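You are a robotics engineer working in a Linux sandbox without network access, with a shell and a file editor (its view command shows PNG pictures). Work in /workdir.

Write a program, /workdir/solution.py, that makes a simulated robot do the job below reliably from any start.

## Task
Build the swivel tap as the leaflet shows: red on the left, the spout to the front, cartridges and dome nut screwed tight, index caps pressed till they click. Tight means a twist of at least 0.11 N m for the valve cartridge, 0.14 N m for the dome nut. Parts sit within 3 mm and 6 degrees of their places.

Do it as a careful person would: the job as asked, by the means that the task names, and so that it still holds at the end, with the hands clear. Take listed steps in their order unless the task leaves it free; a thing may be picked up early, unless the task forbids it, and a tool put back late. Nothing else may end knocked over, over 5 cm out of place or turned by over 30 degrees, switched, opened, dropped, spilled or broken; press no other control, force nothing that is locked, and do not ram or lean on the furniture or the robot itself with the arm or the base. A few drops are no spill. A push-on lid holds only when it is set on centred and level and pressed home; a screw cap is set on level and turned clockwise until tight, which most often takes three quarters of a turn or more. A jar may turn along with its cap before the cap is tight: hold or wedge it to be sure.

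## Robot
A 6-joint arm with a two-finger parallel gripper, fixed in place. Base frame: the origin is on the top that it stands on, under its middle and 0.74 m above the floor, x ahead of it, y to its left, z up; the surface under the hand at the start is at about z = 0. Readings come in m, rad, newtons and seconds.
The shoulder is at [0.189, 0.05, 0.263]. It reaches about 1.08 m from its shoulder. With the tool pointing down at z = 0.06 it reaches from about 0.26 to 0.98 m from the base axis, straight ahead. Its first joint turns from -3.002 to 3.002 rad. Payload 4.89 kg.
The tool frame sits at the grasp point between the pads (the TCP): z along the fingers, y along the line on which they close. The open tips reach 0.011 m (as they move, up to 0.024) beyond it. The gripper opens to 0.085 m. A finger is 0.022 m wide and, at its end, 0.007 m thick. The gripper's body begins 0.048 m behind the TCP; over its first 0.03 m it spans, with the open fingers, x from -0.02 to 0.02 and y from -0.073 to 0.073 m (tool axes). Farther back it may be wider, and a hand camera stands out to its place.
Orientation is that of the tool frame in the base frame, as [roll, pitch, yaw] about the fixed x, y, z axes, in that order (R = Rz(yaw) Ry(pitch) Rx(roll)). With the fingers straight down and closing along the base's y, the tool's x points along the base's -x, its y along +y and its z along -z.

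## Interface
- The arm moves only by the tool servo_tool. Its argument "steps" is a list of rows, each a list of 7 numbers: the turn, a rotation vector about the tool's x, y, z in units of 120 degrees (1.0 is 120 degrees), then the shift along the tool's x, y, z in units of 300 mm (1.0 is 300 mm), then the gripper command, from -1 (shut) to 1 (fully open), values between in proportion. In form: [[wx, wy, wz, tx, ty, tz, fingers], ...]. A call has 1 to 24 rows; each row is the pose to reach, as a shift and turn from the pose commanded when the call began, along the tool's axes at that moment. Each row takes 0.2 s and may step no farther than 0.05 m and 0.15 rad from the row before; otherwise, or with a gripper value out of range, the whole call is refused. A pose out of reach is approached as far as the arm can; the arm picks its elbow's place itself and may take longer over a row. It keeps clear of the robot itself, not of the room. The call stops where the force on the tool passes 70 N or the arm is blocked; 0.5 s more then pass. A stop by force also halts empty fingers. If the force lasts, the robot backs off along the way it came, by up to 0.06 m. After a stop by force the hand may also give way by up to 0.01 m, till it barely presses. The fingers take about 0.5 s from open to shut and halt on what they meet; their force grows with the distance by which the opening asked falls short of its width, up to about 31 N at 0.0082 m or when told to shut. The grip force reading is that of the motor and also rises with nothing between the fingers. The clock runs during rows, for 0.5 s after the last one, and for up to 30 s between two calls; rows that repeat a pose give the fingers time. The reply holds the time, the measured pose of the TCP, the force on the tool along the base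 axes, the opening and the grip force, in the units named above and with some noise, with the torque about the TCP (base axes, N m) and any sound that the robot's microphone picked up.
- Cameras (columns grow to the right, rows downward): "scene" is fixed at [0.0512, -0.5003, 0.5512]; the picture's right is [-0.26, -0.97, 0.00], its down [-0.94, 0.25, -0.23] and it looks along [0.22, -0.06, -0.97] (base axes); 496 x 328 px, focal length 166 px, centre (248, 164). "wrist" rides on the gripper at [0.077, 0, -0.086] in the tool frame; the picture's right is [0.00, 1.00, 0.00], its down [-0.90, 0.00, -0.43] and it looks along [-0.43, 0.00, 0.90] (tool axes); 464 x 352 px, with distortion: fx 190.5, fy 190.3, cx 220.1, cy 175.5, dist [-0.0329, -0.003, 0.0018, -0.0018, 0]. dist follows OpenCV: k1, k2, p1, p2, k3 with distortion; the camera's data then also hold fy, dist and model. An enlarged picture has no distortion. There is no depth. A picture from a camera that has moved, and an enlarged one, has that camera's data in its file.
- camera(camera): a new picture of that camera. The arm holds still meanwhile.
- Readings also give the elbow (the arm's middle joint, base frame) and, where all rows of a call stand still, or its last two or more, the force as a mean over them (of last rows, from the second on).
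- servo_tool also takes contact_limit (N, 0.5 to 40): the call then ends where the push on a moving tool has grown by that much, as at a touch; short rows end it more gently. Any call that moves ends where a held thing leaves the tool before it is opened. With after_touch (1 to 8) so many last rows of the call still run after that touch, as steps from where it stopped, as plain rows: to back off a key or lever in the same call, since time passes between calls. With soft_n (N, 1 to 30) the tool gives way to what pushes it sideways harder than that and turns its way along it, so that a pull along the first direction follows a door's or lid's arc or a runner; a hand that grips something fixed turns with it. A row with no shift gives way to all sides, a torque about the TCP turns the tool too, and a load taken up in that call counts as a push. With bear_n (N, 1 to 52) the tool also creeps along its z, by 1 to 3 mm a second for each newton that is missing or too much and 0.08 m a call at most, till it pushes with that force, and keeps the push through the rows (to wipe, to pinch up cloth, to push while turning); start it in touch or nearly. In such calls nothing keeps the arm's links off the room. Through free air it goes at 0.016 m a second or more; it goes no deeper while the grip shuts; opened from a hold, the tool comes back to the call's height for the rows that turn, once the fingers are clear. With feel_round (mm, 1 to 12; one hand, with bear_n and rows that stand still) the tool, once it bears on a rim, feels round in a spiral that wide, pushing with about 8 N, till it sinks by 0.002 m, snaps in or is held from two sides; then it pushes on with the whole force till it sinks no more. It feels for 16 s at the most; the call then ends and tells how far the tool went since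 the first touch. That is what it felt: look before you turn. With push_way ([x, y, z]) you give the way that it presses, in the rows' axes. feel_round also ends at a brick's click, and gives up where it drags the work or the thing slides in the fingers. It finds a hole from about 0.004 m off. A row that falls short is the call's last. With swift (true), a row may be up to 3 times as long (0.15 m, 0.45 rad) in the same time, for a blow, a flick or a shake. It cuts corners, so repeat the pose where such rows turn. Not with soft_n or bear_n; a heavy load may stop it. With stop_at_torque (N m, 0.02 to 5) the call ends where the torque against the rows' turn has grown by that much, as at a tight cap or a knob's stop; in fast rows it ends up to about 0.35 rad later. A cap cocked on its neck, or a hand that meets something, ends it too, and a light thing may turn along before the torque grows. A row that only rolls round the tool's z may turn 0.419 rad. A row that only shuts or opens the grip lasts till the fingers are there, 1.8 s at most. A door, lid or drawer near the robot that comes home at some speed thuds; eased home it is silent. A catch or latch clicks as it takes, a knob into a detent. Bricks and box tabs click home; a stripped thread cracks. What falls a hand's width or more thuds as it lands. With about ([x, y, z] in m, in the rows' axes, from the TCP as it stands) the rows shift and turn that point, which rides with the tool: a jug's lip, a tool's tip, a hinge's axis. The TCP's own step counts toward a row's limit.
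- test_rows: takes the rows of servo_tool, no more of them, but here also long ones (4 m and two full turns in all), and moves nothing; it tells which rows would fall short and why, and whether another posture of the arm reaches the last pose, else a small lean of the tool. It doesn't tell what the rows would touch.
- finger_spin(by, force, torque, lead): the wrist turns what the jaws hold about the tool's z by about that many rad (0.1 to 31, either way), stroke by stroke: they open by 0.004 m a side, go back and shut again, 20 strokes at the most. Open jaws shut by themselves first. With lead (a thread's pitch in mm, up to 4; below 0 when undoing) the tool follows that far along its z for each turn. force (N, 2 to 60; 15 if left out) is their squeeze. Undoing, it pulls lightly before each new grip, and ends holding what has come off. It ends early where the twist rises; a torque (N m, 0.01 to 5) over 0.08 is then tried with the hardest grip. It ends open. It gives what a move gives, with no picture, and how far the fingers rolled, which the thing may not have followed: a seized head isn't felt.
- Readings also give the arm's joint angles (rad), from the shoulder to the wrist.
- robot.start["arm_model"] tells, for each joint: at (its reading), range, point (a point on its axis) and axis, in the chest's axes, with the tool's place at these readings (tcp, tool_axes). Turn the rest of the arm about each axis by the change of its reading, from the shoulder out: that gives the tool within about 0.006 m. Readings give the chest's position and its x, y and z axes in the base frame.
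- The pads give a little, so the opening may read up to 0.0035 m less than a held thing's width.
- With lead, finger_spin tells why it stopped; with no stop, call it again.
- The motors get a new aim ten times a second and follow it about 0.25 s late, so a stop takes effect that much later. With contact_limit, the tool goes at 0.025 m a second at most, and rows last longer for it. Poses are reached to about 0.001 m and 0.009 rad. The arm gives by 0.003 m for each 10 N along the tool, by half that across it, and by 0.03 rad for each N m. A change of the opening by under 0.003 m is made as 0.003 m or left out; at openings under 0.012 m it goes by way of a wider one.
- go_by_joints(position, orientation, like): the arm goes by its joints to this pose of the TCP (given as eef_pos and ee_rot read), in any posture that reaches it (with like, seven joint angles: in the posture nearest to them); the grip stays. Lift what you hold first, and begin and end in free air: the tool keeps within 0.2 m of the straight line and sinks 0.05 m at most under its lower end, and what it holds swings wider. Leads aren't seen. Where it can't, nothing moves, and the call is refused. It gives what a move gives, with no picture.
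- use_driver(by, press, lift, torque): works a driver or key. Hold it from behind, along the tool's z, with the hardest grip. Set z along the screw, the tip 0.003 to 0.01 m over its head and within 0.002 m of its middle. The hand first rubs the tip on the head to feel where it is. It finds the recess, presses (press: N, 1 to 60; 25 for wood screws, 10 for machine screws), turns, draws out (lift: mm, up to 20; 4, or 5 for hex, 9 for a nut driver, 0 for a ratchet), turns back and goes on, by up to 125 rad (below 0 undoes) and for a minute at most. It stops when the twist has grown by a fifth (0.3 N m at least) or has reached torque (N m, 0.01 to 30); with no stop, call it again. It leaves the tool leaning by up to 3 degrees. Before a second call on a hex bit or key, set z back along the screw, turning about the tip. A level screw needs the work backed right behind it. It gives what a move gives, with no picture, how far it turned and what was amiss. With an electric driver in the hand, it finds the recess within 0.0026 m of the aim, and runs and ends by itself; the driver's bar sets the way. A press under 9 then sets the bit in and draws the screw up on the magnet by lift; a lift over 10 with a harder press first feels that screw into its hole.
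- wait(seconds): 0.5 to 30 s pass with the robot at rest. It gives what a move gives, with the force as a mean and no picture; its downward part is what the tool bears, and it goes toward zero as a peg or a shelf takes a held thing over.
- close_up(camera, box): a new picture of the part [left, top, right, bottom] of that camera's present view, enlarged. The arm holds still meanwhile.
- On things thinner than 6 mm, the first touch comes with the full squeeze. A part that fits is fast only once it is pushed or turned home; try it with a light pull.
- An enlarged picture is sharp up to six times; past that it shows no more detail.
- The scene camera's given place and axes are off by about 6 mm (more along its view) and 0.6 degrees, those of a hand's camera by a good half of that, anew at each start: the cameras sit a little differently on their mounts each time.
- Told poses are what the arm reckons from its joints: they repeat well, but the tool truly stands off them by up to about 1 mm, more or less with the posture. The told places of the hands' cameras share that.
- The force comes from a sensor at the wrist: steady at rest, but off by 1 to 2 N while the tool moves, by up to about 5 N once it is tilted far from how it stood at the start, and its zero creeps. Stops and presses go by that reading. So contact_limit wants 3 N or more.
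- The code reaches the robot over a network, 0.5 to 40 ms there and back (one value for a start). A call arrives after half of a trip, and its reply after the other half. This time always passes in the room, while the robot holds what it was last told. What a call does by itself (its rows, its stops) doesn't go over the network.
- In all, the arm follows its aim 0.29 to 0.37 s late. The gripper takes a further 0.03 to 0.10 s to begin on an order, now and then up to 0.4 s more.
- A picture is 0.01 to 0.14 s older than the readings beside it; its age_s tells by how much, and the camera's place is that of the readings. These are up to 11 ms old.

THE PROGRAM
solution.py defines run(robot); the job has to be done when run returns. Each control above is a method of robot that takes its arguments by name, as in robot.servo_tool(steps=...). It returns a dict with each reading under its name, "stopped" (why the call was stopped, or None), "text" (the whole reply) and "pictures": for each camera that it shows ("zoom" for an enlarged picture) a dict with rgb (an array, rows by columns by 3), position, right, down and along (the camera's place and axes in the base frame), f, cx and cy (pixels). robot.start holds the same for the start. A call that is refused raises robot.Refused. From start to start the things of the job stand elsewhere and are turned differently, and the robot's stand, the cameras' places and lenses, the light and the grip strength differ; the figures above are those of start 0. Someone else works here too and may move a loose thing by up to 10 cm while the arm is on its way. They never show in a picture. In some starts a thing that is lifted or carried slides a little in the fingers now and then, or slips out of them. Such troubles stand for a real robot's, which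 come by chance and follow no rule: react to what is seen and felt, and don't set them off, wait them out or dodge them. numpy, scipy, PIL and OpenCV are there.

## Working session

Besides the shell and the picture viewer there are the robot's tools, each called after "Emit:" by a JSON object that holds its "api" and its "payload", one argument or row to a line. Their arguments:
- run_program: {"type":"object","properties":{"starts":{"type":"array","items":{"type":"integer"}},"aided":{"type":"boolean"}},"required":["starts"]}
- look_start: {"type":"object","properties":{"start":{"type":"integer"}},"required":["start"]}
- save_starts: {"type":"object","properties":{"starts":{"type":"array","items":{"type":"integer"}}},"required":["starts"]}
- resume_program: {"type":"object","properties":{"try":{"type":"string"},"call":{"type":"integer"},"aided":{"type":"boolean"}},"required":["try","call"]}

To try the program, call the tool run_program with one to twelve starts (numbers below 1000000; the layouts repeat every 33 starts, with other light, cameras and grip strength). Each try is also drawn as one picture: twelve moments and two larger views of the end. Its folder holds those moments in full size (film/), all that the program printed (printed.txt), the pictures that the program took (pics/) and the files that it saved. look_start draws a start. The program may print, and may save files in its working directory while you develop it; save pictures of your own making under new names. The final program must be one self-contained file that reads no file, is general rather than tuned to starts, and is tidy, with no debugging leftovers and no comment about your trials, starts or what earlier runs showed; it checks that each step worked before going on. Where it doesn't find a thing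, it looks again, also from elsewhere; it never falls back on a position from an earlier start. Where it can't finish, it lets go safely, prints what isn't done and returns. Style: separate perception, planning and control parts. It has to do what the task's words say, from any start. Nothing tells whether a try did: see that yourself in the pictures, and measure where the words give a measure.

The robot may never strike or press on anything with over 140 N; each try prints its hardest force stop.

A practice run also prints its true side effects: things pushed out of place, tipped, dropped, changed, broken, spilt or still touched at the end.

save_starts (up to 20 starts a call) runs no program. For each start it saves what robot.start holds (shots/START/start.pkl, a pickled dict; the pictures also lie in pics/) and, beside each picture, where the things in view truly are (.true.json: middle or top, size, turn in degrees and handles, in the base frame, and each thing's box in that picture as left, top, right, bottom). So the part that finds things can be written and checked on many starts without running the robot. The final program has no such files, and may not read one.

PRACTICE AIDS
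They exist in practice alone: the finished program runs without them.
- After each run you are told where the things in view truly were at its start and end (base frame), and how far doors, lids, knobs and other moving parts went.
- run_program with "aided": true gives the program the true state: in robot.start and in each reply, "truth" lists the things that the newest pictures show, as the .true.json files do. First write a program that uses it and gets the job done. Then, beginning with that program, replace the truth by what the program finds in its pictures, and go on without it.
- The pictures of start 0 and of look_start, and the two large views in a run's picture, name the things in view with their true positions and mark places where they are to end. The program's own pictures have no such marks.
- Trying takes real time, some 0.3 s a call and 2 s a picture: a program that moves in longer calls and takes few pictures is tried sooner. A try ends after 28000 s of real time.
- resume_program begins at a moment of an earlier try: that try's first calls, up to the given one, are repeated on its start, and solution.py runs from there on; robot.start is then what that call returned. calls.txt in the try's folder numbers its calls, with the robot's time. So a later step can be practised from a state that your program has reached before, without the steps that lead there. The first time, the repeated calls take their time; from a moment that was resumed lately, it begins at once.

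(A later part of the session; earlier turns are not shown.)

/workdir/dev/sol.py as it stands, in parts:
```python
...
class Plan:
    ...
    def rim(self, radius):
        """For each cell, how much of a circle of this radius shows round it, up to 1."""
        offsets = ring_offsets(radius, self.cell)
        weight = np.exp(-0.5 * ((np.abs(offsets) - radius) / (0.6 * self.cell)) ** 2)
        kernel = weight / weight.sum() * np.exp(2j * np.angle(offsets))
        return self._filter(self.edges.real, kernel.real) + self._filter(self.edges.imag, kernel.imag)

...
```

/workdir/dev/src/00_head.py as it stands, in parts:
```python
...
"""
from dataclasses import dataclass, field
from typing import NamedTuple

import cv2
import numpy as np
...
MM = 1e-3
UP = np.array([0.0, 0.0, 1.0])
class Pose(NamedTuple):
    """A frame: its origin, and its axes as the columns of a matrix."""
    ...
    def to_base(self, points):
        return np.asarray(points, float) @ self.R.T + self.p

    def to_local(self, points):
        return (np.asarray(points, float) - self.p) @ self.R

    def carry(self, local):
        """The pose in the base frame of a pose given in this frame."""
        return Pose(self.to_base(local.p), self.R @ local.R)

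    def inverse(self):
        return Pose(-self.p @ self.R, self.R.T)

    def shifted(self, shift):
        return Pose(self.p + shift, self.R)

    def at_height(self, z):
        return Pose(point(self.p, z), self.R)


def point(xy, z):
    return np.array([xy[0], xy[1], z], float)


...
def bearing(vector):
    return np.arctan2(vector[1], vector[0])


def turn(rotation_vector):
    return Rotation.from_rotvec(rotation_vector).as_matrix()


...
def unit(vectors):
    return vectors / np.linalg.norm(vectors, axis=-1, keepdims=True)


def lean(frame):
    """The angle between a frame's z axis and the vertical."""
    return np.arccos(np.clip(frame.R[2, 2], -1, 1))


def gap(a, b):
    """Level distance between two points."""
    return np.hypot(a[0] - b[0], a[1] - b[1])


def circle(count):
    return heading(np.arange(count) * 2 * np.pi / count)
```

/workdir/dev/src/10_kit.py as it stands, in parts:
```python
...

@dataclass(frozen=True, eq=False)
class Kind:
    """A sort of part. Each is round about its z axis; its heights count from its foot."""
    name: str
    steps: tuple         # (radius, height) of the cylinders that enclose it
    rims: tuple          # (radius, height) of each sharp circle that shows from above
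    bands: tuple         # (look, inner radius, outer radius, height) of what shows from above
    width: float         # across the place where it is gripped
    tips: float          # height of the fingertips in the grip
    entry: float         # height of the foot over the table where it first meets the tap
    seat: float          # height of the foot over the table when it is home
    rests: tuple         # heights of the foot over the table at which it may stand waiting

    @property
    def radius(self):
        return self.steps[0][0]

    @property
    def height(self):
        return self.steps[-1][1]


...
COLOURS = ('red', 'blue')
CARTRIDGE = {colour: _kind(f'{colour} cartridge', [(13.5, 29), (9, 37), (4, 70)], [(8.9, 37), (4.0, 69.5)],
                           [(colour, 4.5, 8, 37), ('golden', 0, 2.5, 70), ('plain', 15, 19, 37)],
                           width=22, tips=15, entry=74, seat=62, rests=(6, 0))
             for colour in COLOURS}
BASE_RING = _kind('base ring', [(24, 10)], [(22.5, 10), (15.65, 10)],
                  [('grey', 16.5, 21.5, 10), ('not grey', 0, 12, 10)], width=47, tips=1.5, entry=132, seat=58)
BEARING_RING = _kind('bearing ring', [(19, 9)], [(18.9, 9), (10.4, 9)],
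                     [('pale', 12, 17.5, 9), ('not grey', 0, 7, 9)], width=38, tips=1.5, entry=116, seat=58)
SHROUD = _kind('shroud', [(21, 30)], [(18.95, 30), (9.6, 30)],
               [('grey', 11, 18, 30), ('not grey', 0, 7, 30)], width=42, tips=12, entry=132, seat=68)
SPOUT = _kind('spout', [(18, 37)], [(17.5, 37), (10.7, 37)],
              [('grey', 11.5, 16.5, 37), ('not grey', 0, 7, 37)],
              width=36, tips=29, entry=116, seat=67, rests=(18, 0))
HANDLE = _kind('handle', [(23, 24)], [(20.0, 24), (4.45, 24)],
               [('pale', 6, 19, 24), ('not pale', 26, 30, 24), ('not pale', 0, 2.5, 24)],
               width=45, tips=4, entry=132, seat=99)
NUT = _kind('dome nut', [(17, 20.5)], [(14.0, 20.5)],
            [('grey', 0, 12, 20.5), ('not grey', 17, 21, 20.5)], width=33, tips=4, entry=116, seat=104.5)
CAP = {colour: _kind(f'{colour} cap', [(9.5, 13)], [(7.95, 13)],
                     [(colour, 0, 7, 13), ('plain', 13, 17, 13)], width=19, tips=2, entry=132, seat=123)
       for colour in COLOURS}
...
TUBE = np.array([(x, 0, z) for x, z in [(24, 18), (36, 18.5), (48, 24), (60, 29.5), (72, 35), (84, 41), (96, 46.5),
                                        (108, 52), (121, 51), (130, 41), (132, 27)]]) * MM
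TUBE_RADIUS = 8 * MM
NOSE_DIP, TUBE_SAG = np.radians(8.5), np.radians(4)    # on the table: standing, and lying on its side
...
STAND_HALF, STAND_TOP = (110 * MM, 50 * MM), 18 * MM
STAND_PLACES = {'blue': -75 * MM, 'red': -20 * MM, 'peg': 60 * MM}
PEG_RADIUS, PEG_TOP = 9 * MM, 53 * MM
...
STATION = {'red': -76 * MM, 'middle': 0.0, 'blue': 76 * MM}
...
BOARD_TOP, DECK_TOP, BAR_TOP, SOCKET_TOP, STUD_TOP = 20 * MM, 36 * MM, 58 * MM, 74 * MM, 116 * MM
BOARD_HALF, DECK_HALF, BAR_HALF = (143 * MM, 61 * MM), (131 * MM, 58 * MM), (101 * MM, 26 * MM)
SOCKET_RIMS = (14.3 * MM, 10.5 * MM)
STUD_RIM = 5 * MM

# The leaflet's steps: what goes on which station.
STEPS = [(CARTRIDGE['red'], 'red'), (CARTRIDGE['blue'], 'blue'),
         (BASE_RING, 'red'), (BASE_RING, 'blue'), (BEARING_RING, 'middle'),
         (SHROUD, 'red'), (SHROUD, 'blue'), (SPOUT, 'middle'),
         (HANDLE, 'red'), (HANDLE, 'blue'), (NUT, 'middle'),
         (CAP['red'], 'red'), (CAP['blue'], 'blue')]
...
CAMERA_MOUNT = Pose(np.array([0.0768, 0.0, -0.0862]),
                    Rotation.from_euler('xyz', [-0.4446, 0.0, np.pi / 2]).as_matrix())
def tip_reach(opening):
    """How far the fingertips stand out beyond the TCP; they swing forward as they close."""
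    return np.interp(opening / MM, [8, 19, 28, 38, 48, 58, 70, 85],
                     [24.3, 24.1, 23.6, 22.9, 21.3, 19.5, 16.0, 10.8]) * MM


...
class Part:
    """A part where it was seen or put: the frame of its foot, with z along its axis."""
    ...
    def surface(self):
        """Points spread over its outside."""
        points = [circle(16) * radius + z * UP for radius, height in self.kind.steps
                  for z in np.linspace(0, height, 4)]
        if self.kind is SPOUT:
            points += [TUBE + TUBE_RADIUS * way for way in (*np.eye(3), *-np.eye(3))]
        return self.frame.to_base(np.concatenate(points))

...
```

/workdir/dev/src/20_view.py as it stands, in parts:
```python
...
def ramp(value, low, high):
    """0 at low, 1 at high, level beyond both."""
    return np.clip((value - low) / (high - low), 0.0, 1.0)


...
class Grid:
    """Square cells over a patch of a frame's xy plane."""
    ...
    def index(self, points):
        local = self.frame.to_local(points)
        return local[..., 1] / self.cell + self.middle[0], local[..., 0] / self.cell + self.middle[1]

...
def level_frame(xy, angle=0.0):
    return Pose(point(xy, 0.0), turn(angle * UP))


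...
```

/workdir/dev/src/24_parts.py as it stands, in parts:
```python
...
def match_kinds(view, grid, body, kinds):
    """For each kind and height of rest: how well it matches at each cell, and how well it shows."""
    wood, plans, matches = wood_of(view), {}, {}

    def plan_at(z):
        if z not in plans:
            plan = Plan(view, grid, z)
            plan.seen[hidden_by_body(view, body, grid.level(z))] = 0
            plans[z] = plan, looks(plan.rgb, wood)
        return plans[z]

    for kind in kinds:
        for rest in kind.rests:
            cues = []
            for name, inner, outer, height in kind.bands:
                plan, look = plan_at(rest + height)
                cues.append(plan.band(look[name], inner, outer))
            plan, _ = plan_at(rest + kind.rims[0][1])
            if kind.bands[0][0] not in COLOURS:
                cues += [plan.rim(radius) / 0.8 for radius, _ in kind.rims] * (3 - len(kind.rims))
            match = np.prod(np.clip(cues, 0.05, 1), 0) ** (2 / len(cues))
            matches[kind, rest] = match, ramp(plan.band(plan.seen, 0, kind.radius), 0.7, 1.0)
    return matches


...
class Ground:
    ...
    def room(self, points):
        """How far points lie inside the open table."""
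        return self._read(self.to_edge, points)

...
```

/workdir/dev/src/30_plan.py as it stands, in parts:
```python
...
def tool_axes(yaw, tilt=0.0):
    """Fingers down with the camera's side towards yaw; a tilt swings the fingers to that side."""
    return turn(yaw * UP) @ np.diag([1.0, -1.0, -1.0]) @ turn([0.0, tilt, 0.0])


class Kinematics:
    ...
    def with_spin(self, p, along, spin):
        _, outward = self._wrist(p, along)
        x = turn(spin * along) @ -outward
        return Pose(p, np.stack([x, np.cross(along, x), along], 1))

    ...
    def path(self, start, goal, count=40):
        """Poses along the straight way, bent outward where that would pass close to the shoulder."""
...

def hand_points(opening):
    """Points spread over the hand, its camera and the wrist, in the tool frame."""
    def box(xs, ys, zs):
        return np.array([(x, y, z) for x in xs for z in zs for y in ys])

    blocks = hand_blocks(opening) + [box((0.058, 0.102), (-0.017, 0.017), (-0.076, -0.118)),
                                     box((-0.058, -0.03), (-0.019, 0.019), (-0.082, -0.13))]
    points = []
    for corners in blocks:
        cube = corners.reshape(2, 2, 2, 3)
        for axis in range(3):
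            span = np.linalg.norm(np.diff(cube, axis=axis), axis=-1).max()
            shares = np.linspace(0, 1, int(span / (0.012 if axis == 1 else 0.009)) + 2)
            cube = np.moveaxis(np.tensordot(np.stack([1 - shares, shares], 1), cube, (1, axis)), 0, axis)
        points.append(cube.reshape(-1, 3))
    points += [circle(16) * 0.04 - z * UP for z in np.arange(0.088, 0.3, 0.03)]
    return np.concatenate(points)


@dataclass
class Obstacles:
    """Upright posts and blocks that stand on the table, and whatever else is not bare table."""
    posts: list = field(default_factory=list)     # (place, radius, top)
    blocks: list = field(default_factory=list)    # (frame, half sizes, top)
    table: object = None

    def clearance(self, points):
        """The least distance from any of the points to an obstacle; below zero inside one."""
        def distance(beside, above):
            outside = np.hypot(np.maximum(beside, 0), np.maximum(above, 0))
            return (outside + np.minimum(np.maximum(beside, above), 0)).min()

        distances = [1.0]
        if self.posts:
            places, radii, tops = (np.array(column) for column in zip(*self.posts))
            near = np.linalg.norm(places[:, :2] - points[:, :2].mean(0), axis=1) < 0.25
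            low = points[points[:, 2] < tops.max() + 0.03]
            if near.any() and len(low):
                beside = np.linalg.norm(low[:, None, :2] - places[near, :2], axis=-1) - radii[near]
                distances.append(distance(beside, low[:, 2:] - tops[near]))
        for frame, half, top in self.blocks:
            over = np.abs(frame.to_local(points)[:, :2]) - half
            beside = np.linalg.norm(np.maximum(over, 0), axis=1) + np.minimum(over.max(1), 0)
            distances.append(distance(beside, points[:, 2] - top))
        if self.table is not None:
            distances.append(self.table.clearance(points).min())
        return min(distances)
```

```bash
cd /workdir/dev/src && python3 - <<'E'
s=open('00_head.py').read()
s=s.replace("from dataclasses import dataclass, field\n","from dataclasses import dataclass\nfrom functools import lru_cache\nfrom itertools import islice, product\n")
open('00_head.py','w').write(s)

s=open('10_kit.py').read()
s=s.replace("[(17.5, 37), (10.7, 37)]","[(17, 37), (10.35, 37), (18, 36)]").replace("[(7.95, 13)]","[(8, 13), (9.5, 10)]")
s=s.replace("[(22.5, 10), (15.65, 10)]","[(22.45, 10), (15.6, 10)]").replace("[(18.9, 9), (10.4, 9)]","[(19, 9), (10.45, 9)]")
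s=s.replace("[(8.9, 37), (4.0, 69.5)]","[(9, 37), (4, 69.5)]").replace("[(18.95, 30), (9.6, 30)]","[(19, 30), (9.65, 30)]").replace("(20.0, 24)","(20, 24)").replace("(14.0, 20.5)","(14, 20.5)")
s=s.replace('''    seat: float          # height of the foot over the table when it is home
''','''    set_on: float        # the same when it is set on, before it is screwed, pressed or let go
    seat: float          # the same when it is home
''')
s=s.replace("entry=74, seat=62","entry=74, set_on=68, seat=62").replace("tips=1.5, entry=132, seat=58","tips=1.5, entry=132, set_on=61, seat=58")
s=s.replace("entry=116, seat=58","entry=116, set_on=58, seat=58").replace("entry=132, seat=68","entry=132, set_on=68, seat=68").replace("entry=116, seat=67","entry=116, set_on=67, seat=67")
s=s.replace("entry=132, seat=99","entry=132, set_on=99, seat=99").replace("entry=116, seat=104.5","entry=116, set_on=115, seat=104.5").replace("entry=132, seat=123","entry=132, set_on=125, seat=123")
s=s.replace("], width=","],\n                  width=")
s=s.replace("STUD_RIM = 5 * MM","STUD_RIM = 5 * MM\nFITTINGS = {'red': (15 * MM, SOCKET_TOP), 'middle': (10 * MM, STUD_TOP), 'blue': (15 * MM, SOCKET_TOP)}")
open('10_kit.py','w').write(s)

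s=open('24_parts.py').read()
s=s.replace('''                cues += [plan.rim(radius) / 0.8 for radius, _ in kind.rims] * (3 - len(kind.rims))''','''                cues += [plan.rim(radius) / 0.8 for radius, _ in (2 * kind.rims)[:2]]''')
open('24_parts.py','w').write(s)

s=open('30_plan.py').read()
s=s.replace('''def hand_points(opening):
    """Points spread over the hand, its camera and the wrist, in the tool frame."""''','''@lru_cache
def hand_points(opening):
    """Points spread over the hand, its camera and the wrist, in the tool frame."""''')
a=s.index('@dataclass\nclass Obstacles')
s=s[:a]+'''class Obstacles:
    """Upright posts (place, radius, top) and blocks (frame, half sizes, top) on the ground."""

    def __init__(self, posts, blocks, ground):
        self.places, self.radii, self.tops = (np.array(column) for column in zip(*posts))
        self.blocks, self.ground = blocks, ground

    def clearance(self, points, headroom=1.5 * MM):
        """The least level distance from the points to what they don't pass over with this headroom."""
        least = 0.1 if self.ground is None else min(0.1, self.ground.clearance(points, headroom))
        low = points[points[:, 2] - headroom < self.tops.max()]
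        if len(low) == 0:
            return least
        near = np.linalg.norm(self.places[:, :2] - low[:, :2].mean(0), axis=1) < 0.25
        beside = np.linalg.norm(low[:, None, :2] - self.places[near, :2], axis=-1) - self.radii[near]
        least = beside[low[:, 2:] - headroom < self.tops[near]].min(initial=least)
        for frame, half, top in self.blocks:
            over = np.abs(frame.to_local(low[low[:, 2] - headroom < top])[:, :2]) - half
            least = (np.linalg.norm(np.maximum(over, 0), axis=1) + np.minimum(over.max(1), 0)).min(initial=least)
        return least


class Bench:
    """What is known of the work: the body, the stand, the loose parts and what is built."""

    def __init__(self, body):
        self.body, self.stand, self.ground = body, None, None
        self.loose, self.built = [], []

    def seated(self, kind, station):
        """A part as it is when it is home, with its x axis to the front."""
        return Part(kind, self.body.carry(Pose(point((STATION[station], 0), kind.seat), turn(-np.pi / 2 * UP))))

    def finished(self):
        return [self.seated(*step) for step in STEPS]

    def obstacles(self, parts=None, apart_from=None):
        """The body, the stand and the parts (all, unless some are given).

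        With apart_from, a part, that part is left out, and so is all that stands on its axis.
        """
        parts = self.loose + self.built if parts is None else parts
        posts = [post for part in parts if part is not apart_from for post in part.posts()]
        posts += [(self.body.to_base([STATION[name], 0, 0]), *size) for name, size in FITTINGS.items()]
        blocks = [(self.body, BOARD_HALF, BOARD_TOP), (self.body, DECK_HALF, DECK_TOP), (self.body, BAR_HALF, BAR_TOP)]
        if self.stand is not None:
            posts.append((self.stand.to_base([STAND_PLACES['peg'], 0, 0]), PEG_RADIUS, PEG_TOP))
            blocks.append((self.stand, STAND_HALF, STAND_TOP))
        if apart_from is not None:
            posts = [post for post in posts if gap(post[0], apart_from.frame.p) > 6 * MM]
        return Obstacles(posts, blocks, self.ground)


'''
open('30_plan.py','w').write(s)
E
cat > 32_choose.py <<'E'
class Grip(NamedTuple):
    """A way to hold a part."""
    hold: Pose        # the tool's pose in the part's frame
    width: float
    opening: float    # of the fingers as they come and go
    use: str          # 'fit' it to the tap, 'stand' it on the table first, or only 'shift' it as it lies


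class Option(NamedTuple):
    """A pose to travel to, and what is planned from there."""
    cost: float
    above: Pose
    target: Pose = None
    grip: Grip = None


def hold_at(width, tips, yaw, tilt):
    """The tool's pose round an upright axis, with the lowest corner of the fingertips at `tips`."""
    R = tool_axes(yaw, tilt)
    crossing = -7.5 * MM * np.clip(tilt / np.radians(20), -1, 1)
    height = tips + (11 * MM - abs(crossing)) * abs(np.sin(tilt))
    return Pose(height * UP - R @ (crossing, 0, tip_reach(width)), R)


class Planner:
    """Ranks viewpoints, grips, ways to fit or set down a part, and routes between them."""

    YAWS = np.radians(np.arange(0, 360, 15))
    TILTS = np.radians([10, 20, 30, 45, 55, -10, -20, -30, -45, -55])
    LINE_OF_SIGHT = unit(np.array([-0.14, 0.0, 1.0]))    # the middle of what the fingers leave free
    OVER_LOOSE, OVER_TAP = 0.095, 0.152                  # heights that clear any loose part, and the tap

    def __init__(self, kinematics, bench):
        self.kinematics, self.bench = kinematics, bench

    def _strain(self, now, *poses):
        """A cost for poses at the edge of the reach or far from the present one; None beyond it."""
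        slack = min(self.kinematics.slack(pose) for pose in poses)
        if slack < 4 * MM:
            return None
        spin = self.kinematics.spin(poses[0])
        return (0.5 * ramp(slack, 0.04, 0.0) + 0.3 * ramp(abs(spin), 2.3, 2.9)
                + 0.03 * abs(spin - self.kinematics.spin(now)))

    @staticmethod
    def _ranked(options):
        return sorted(options, key=lambda option: option.cost)

    @staticmethod
    def _lifted(pose, points, height):
        """The pose straight above this one at which the lowest of these points has that height."""
        return pose.shifted((height - pose.to_base(points)[:, 2].min()) * UP)

    def viewpoints(self, now, place, distance):
        """Poses that show a place from about straight above."""
        options = []
        for tilt, yaw in product(np.radians([8, 0, 18, -10, 28, -20, 40, -32]), self.YAWS):
            R = tool_axes(yaw, tilt)
            pose = Pose(place - R @ (CAMERA_MOUNT.p + distance * self.LINE_OF_SIGHT), R)
            strain = self._strain(now, pose)
            if strain is not None:
                options.append(Option(strain + 2 * abs(tilt - np.radians(8)) + 0.4 * gap(pose.p, now.p), pose))
        return self._ranked(options)

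    def _holds(self, part):
        """The ways to hold a part, as (hold, width, use, cost)."""
        kind = part.kind
        yaws = (-np.pi / 2, np.pi / 2) if kind is SPOUT or lean(part.frame) > 0.5 else self.YAWS
        for tilt, yaw in product((0.0, *self.TILTS), yaws):
            hold = hold_at(kind.width, kind.tips, yaw, tilt)
            if tilt == 0 and (kind is not SPOUT or self._can_fit_spout(hold)):
                yield hold, kind.width, 'fit', 0.0
            else:
                yield hold, kind.width, 'stand', 1.5 + 2 * abs(tilt) + 0.2 * (tilt < 0)
        if kind is SPOUT and lean(part.frame) > 0.5:
            before, place, after = part.frame.to_base(TUBE[2:5])
            site = part.frame.inverse().carry(level_frame(place, bearing(after - before)))
            for tilt, yaw in product((0.0, *self.TILTS), (0.0, np.pi)):
                hold = site.carry(hold_at(2 * TUBE_RADIUS, 2 * MM, yaw, tilt))
                yield hold, 2 * TUBE_RADIUS, 'shift', 6 + 2 * abs(tilt)

    def _can_fit_spout(self, hold):
        return self.kinematics.slack(self.bench.seated(SPOUT, 'middle').frame.carry(hold)) > 0.01

    def _free_grips(self, now, part, obstacles, uses):
        """The grips for these uses that are in reach and leave the hand clear."""
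        for hold, width, use, cost in self._holds(part):
            pose = part.frame.carry(hold)
            if use not in uses or pose.R[2, 2] > -0.55 or abs(pose.R[2, 1]) > 0.25:
                continue
            above = self._lifted(pose, hand_points(width), self.OVER_LOOSE)
            above = above.at_height(max(above.p[2], pose.p[2] + part.kind.height - part.kind.tips + 0.015))
            strain = self._strain(now, pose, above)
            if strain is None or pose.to_base(hand_points(width))[:, 2].min() < 0.5 * MM:
                continue
            for spare, extra_cost in ((14 * MM, 0.0), (7 * MM, 0.5)):
                clearance = obstacles.clearance(pose.to_base(hand_points(width + spare)))
                if clearance > 2 * MM:
                    yield Option(cost + strain + extra_cost + 0.8 * ramp(clearance, 15 * MM, 0.0),
                                 above, pose, Grip(hold, width, width + spare, use))
                    break

    def grips(self, now, part):
        return self._ranked(self._free_grips(now, part, self.bench.obstacles(apart_from=part),
                                             ('fit', 'stand', 'shift')))

    def hemmed_in(self, now, coming):
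        """The loose parts that can't be gripped well any more once another part is on the tap."""
        def free(part, others):
            grips = self._free_grips(now, part, self.bench.obstacles(others), ('fit',))
            return any(option.grip.opening > option.grip.width + 0.01 for option in grips)

        return [part for part in self.bench.loose
                if not free(part, self.bench.built + [coming]) and free(part, self.bench.built)]

    def fittings(self, now, seated, grip):
        """The ways to bring a held part over its station."""
        obstacles = self.bench.obstacles(apart_from=seated)
        options = []
        for yaw in (0.0,) if seated.kind is SPOUT else self.YAWS:
            frame = Pose(seated.frame.p, turn(yaw * UP) @ seated.frame.R)
            pose, above = frame.carry(grip.hold), frame.at_height(self.OVER_TAP).carry(grip.hold)
            strain = self._strain(now, pose, above)
            clearance = obstacles.clearance(pose.to_base(hand_points(grip.width + 10 * MM)))
            if strain is not None and clearance > 0:
                options.append(Option(strain + 0.2 * abs(self.kinematics.spin(pose))
                                      + ramp(clearance, 15 * MM, 0.0), above, pose))
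        return self._ranked(options)

    def set_downs(self, now, part, grip):
        """The ways to set a held part down where it can be gripped better, the nearest first."""
        kind, bench = part.kind, self.bench
        if grip.use == 'shift':
            resting, next_use = part.frame, 'stand'
        else:
            dip = NOSE_DIP if kind is SPOUT else 0.0
            resting, next_use = Pose(kind.radius * np.sin(dip) * UP, turn([0, dip, 0])), 'fit'
        obstacles = bench.obstacles([other for other in bench.loose if other is not part] + bench.finished())
        spots = Grid(bench.body, (0.4, 0.26), 0.025).floor.reshape(-1, 3)
        spots = [spot for spot in spots[bench.ground.room(spots) > 0.1]
                 if self.kinematics.slack(self.kinematics.with_spin(point(spot, 0.1), -UP, 0.0)) > 0.09
                 and obstacles.clearance(spot + circle(12) * kind.radius) > 0.045]
        for spot in sorted(spots, key=lambda spot: gap(spot, now.p)):
            options = []
            for yaw in self.YAWS[::2]:
                placed = Part(kind, Pose(point(spot, resting.p[2]), turn(yaw * UP) @ resting.R))
                pose = placed.frame.carry(grip.hold)
                outline = np.concatenate([placed.surface(), pose.to_base(hand_points(grip.opening))])
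                above = pose.shifted(self.OVER_LOOSE * UP)
                strain = self._strain(now, pose, above)
                if (strain is not None and outline[:, 2].min() > -3 * MM and obstacles.clearance(outline) > 0.015
                        and bench.ground.room(placed.surface()).min() > 0.03
                        and any(option.cost % 1.5 < 1.0 or next_use == 'stand'
                                for option in self._free_grips(now, placed, obstacles, (next_use,)))):
                    options.append(Option(strain, above, pose))
            yield from self._ranked(options)[:2]

    def routes(self, start, goal, points):
        """Lists of poses that take these points of the tool to a goal, over all that is in the way."""
        obstacles = self.bench.obstacles()
        floor = min(self.OVER_LOOSE, *(pose.to_base(points)[:, 2].min() for pose in (start, goal))) - 5 * MM

        def raised(pose, height):
            higher = (pose.at_height(z) for z in np.arange(height, pose.p[2], -0.01))
            return next((other for other in higher if self.kinematics.slack(other) > 0.01), pose)

        def clear(a, b):
            for pose in self.kinematics.path(a, b, 16):
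                swept = pose.to_base(points)
                if swept[:, 2].min() < floor or obstacles.clearance(swept, 0.012) < 0.012:
                    return False
            return True

        for by_the_tap in (False, True):
            for height in (0.0, 0.17, 0.2, 0.23, 0.27, 0.32, 0.37):
                legs = [raised(start, height), raised(goal, height)]
                if by_the_tap:
                    spin = np.mean([self.kinematics.spin(pose) for pose in legs])
                    legs.insert(1, self.over_tap(max(height, 0.25), spin))
                if all(clear(a, b) for a, b in zip(legs, legs[1:])):
                    yield legs + [goal]
                    break

    def over_tap(self, height, spin=0.0):
        return self.kinematics.with_spin(point(self.bench.body.p, height), -UP, spin)


E
python3 - <<'E'
s=open('/workdir/dev/src/32_choose.py').read()
s=s.replace('''                        and any(option.cost % 1.5 < 1.0 or next_use == 'stand'
                                for option in self._free_grips(now, placed, obstacles, (next_use,)))):''','''                        and any(self._free_grips(now, placed, obstacles, (next_use,)))):''')
open('/workdir/dev/src/32_choose.py','w').write(s)
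E
grep -n "heard\|stop:" -r /workdir/runs/01[0-3]_start5/printed.txt | cut -c1-260 | sort -t: -k3 -u | head -20; head -c 1500 /workdir/runs/013_start5/calls.txt
```

```text
/workdir/runs/010_start5/printed.txt:7:   stop: stopped in row 10: the force on the tool changed by as much as was asked; the commanded pose now lies on the row's line, as far along as the tool got
/workdir/runs/010_start5/printed.txt:5:   stop: stopped in row 11: the force on the tool changed by as much as was asked; the commanded pose now lies on the row's line, as far along as the tool got
/workdir/runs/010_start5/printed.txt:3:   stop: stopped in row 12: the force on the tool changed by as much as was asked; the commanded pose now lies on the row's line, as far along as the tool got
/workdir/runs/011_start5/printed.txt:25:   stop: stopped in row 13: the force on the tool changed by as much as was asked; the commanded pose now lies on the row's line, as far along as the tool got
/workdir/runs/010_start5/printed.txt:1:   stop: stopped in row 14: the force on the tool changed by as much as was asked; the commanded pose now lies on the row's line, as far along as the tool got
/workdir/runs/012_start5/printed.txt:54:   stop: stopped in row 16: the force on the tool changed by as much as was asked; the commanded pose now lies on the row's line, as far along as the tool got
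/workdir/runs/011_start5/printed.txt:18:   stop: stopped in row 17: the force on the tool changed by as much as was asked; the commanded pose now lies on the row's line, as far along as the tool got
/workdir/runs/011_start5/printed.txt:11:   stop: stopped in row 18: the force on the tool changed by as much as was asked; the commanded pose now lies on the row's line, as far along as the tool got
/workdir/runs/012_start5/printed.txt:28:   stop: stopped in row 23: the force on the tool changed by as much as was asked; the commanded pose now lies on the row's line, as far along as the tool got
/workdir/runs/012_start5/printed.txt:4:   stop: stopped in row 3: the force on the tool changed by as much as was asked; the commanded pose now lies on the row's line, as far along as the tool got
/workdir/runs/012_start5/printed.txt:38:   stop: stopped in row 5: the force on the tool changed by as much as was asked; the commanded pose now lies on the row's line, as far along as the tool got
/workdir/runs/012_start5/printed.txt:48:   stop: stopped in row 6: the force on the tool changed by as much as was asked; the commanded pose now lies on the row's line, as far along as the tool got
/workdir/runs/012_start5/printed.txt:7:   stop: stopped in row 7: the force on the tool changed by as much as was asked; the commanded pose now lies on the row's line, as far along as the tool got
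/workdir/runs/011_start5/printed.txt:4:   stop: stopped in row 8: the force on the tool changed by as much as was asked; the commanded pose now lies on the row's line, as far along as the tool got
/workdir/runs/013_start5/printed.txt:74:  press20: t=607.4 p=[218.6 474.1 160.4] F=[0.3, -0.6, 1.7] T=[0.01, 0.08, -0.01] w=0.0 g=28.1 heard: snap stopped in row 12: the force on the tool changed by as much as was asked; the commanded pose now lies on the row'
/workdir/runs/013_start5/printed.txt:55:  press30: t=563.7 p=[218.8 626.3 160.2] F=[1.0, -1.1, 2.1] T=[-0.07, 0.13, -0.03] w=0.0 g=27.5 heard: snap stopped in row 17: the force on the tool changed by as much as was asked; the commanded pose now lies on the row
1 2.3 s servo_tool
2 3.8 s servo_tool
3 5.5 s servo_tool
4 7.1 s servo_tool
5 10.5 s servo_tool
6 12.2 s servo_tool
7 13.5 s servo_tool
8 15.0 s servo_tool
9 17.9 s servo_tool
10 19.4 s servo_tool
11 20.6 s servo_tool
12 21.9 s servo_tool
13 24.6 s servo_tool
14 25.9 s servo_tool
15 27.0 s servo_tool
16 28.3 s servo_tool
17 30.8 s servo_tool
18 32.1 s servo_tool
19 33.4 s servo_tool
20 34.5 s servo_tool
21 37.1 s servo_tool
22 38.2 s servo_tool
23 39.3 s servo_tool
24 41.8 s servo_tool
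25 43.1 s servo_tool
26 44.1 s servo_tool
27 45.2 s servo_tool
28 46.3 s servo_tool
29 47.4 s servo_tool
30 50.7 s servo_tool
31 51.8 s servo_tool
32 51.8 s close_up
33 54.1 s servo_tool
34 54.1 s close_up
35 55.6 s servo_tool
36 58.5 s servo_tool
37 59.8 s servo_tool
38 60.9 s servo_tool
39 61.9 s servo_tool
40 63.0 s servo_tool
41 64.1 s servo_tool
42 64.1 s close_up
43 67.0 s servo_tool
44 67.0 s close_up
45 83.4 s finger_spin
46 110.2 s finger_spin
47 110.2 s close_up
48 137.0 s finger_spin
49 137.0 s close_up
50 161.2 s finger_spin
51 162.7 s servo_tool
52 163.6 s servo_tool
53 166.2 s servo_tool
54 167.7 s servo_tool
55 168.8 s servo_tool
56 169.9 s servo_tool
57 171.0 s servo_tool
58 172.1 s servo_tool
59 172.1 s close_up
60 174.6 s servo_tool
61 175.7 s servo_tool
62 178.6 s servo_tool
63 178.6 s close_up
64 180.1 s servo_tool
65 181.9 s servo_tool
66 183.2 s servo_tool
67 184.3 s servo_tool
68 184.3 s close_up
69 186.5 s servo_tool
70 186.5 s close_up
71 248.2 s finger_spin
72 249.7 s 
```

```bash
cd /workdir; grep -h "spin\|feel\|press" runs/01[0-3]_start5/printed.txt | cut -c1-520 | head -24
```

```text
spin: t=83.4 p=[217.9 625.9 105.6] F=[0.5, 0.4, -0.1] T=[-0.05, 0.09, -0.01] w=0.0329 g=0.1 mean force: [0.48, 0.18, 0.02] fingers rolled: 3.002 strokes: 3
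spin: t=110.2 p=[217.3 626.5 104. ] F=[0.7, 0.5, 0.3] T=[-0.07, 0.1, -0.02] w=0.0329 g=0.1 mean force: [0.62, 0.53, 0.26] fingers rolled: 6.004 strokes: 3
spin: t=137.0 p=[218.  626.1 102.1] F=[0.6, 0.2, -0.1] T=[-0.03, 0.12, 0.0] w=0.0329 g=0.0 mean force: [0.31, 0.01, -0.07] fingers rolled: 6.004 strokes: 3
spin: t=161.2 p=[218.1 625.7 101.7] F=[0.4, 0.2, -0.6] T=[-0.02, 0.08, -0.02] w=0.0333 g=0.0 mean force: [0.55, 0.07, -0.42] fingers rolled: 3.473 strokes: 3 stopped: the twist at the wrist rose to the torque asked for
spin: t=248.2 p=[217.8 474.  101.8] F=[0.9, 0.6, 0.2] T=[-0.07, 0.14, -0.01] w=0.0329 g=0.0 mean force: [0.53, 0.59, 0.16] fingers rolled: 17.453 strokes: 7
  press12: t=437.4 p=[217.7 550.2 153.6] F=[0.0, 0.7, 0.8] T=[-0.05, 0.08, 0.0] w=0.0359 g=37.6 stopped in row 7: the force on the tool changed by as much as was asked; the commanded pose now lies on the row's line, as far along as the tool got
  press20: t=452.0 p=[218.3 550.   95.7] F=[-0.2, -1.9, 9.1] T=[-0.06, 0.1, 0.02] w=0.0359 g=37.4
  press12: t=494.0 p=[217.5 625.8 125.4] F=[0.1, 0.4, 0.3] T=[-0.06, 0.14, -0.01] w=0.046 g=37.3 stopped in row 14: the force on the tool changed by as much as was asked; the commanded pose now lies on the row's line, as far along as the tool got
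  press20: t=496.7 p=[217.5 625.9 125.3] F=[-1.6, -4.5, 18.2] T=[-0.25, 0.25, 0.0] w=0.046 g=38.0
  press12: t=527.8 p=[218.3 474.3 126.1] F=[0.6, 0.7, 0.9] T=[-0.09, 0.07, 0.0] w=0.046 g=37.6 stopped in row 7: the force on the tool changed by as much as was asked; the commanded pose now lies on the row's line, as far along as the tool got
spin: t=612.0 p=[218.1 549.8 138.5] F=[0.6, -0.5, -0.1] T=[0.09, 0.11, -0.02] w=0.0503 g=0.1 mean force: [0.48, -0.26, -0.25] fingers rolled: 13.998 strokes: 6
spin: t=674.4 p=[218.  549.8 135.1] F=[0.6, 0.4, -0.3] T=[-0.03, 0.1, -0.01] w=0.05 g=0.0 mean force: [0.4, 0.49, -0.3] fingers rolled: 13.998 strokes: 6
spin: t=725.1 p=[217.8 549.5 131.9] F=[0.2, 0.4, -0.3] T=[-0.03, 0.03, -0.02] w=0.0496 g=0.1 mean force: [0.28, 0.37, -0.48] fingers rolled: 9.564 strokes: 6 stopped: the twist at the wrist rose to the torque asked for
  press12: t=755.2 p=[208.5 622.4 158.9] F=[-0.1, 0.2, 0.4] T=[-0.02, -0.02, 0.0] w=0.0188 g=37.6 stopped in row 7: the force on the tool changed by as much as was asked; the commanded pose now lies on the row's line, as far along as the tool got
  press20: t=759.0 p=[207.6 622.1 152.8] F=[-0.1, -0.3, 0.5] T=[-0.09, 0.02, 0.0] w=0.0188 g=37.3 stopped in row 16: the force on the tool changed by as much as was asked; the commanded pose now lies on the row's line, as far along as the tool got
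  press30: t=762.2 p=[207.8 622.5 151.5] F=[-5.1, -7.5, 22.6] T=[-0.23, 0.06, -0.04] w=0.0188 g=38.1
  press5: t=802.4 p=[230.8 499.6 152.7] F=[0.2, 0.1, 0.1] T=[0.0, 0.03, 0.0] w=0.0021 g=0.2
  press12: t=803.5 p=[230.8 499.6 152.7] F=[0.1, 0.2, -0.2] T=[-0.01, 0.01, 0.0] w=0.0021 g=0.1 mean force: [0.09, 0.14, -0.02]
  press20: t=804.6 p=[230.8 499.6 152.7] F=[-0.3, 0.1, -0.3] T=[-0.01, -0.04, 0.0] w=0.0021 g=0.0 mean force: [0.08, 0.14, -0.04]
  press30: t=805.6 p=[230.8 499.6 152.7] F=[0.2, 0.1, -0.1] T=[0.0, 0.03, 0.0] w=0.0021 g=0.2 mean force: [0.11, 0.14, -0.03]
  press40: t=806.7 p=[230.8 499.6 152.7] F=[0.0, 0.0, -0.1] T=[0.02, 0.01, 0.01] w=0.0021 g=0.0 mean force: [0.09, 0.17, -0.04]
  press12: t=444.9 p=[218.6 550.7 118.6] F=[-0.2, 0.5, 1.0] T=[-0.07, 0.0, 0.0] w=0.0359 g=37.3 stopped in row 8: the force on the tool changed by as much as was asked; the commanded pose now lies on the row's line, as far along as the tool got
feel: t=482.6 p=[217.2 625.4 125.5] F=[0.4, 0.0, 1.0] T=[-0.03, 0.1, 0.0] w=0.0456 g=37.4 mean force: [-0.62, -0.66, 5.23] the tool went since the first touch: [-0.0016, -0.0021, -0.0325] stopped in row 3: it sank and bears again, or is held from two sides; the commanded pose is now the measured one
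  press12: t=484.6 p=[217.3 625.5 125.5] F=[0.5, 0.4, 1.3] T=[-0.09, 0.09, 0.0] w=0.0456 g=37.7 stopped in row 8: the force on the tool changed by as much as was asked; the commanded pose now lies on the row's line, as far along as the tool got
```

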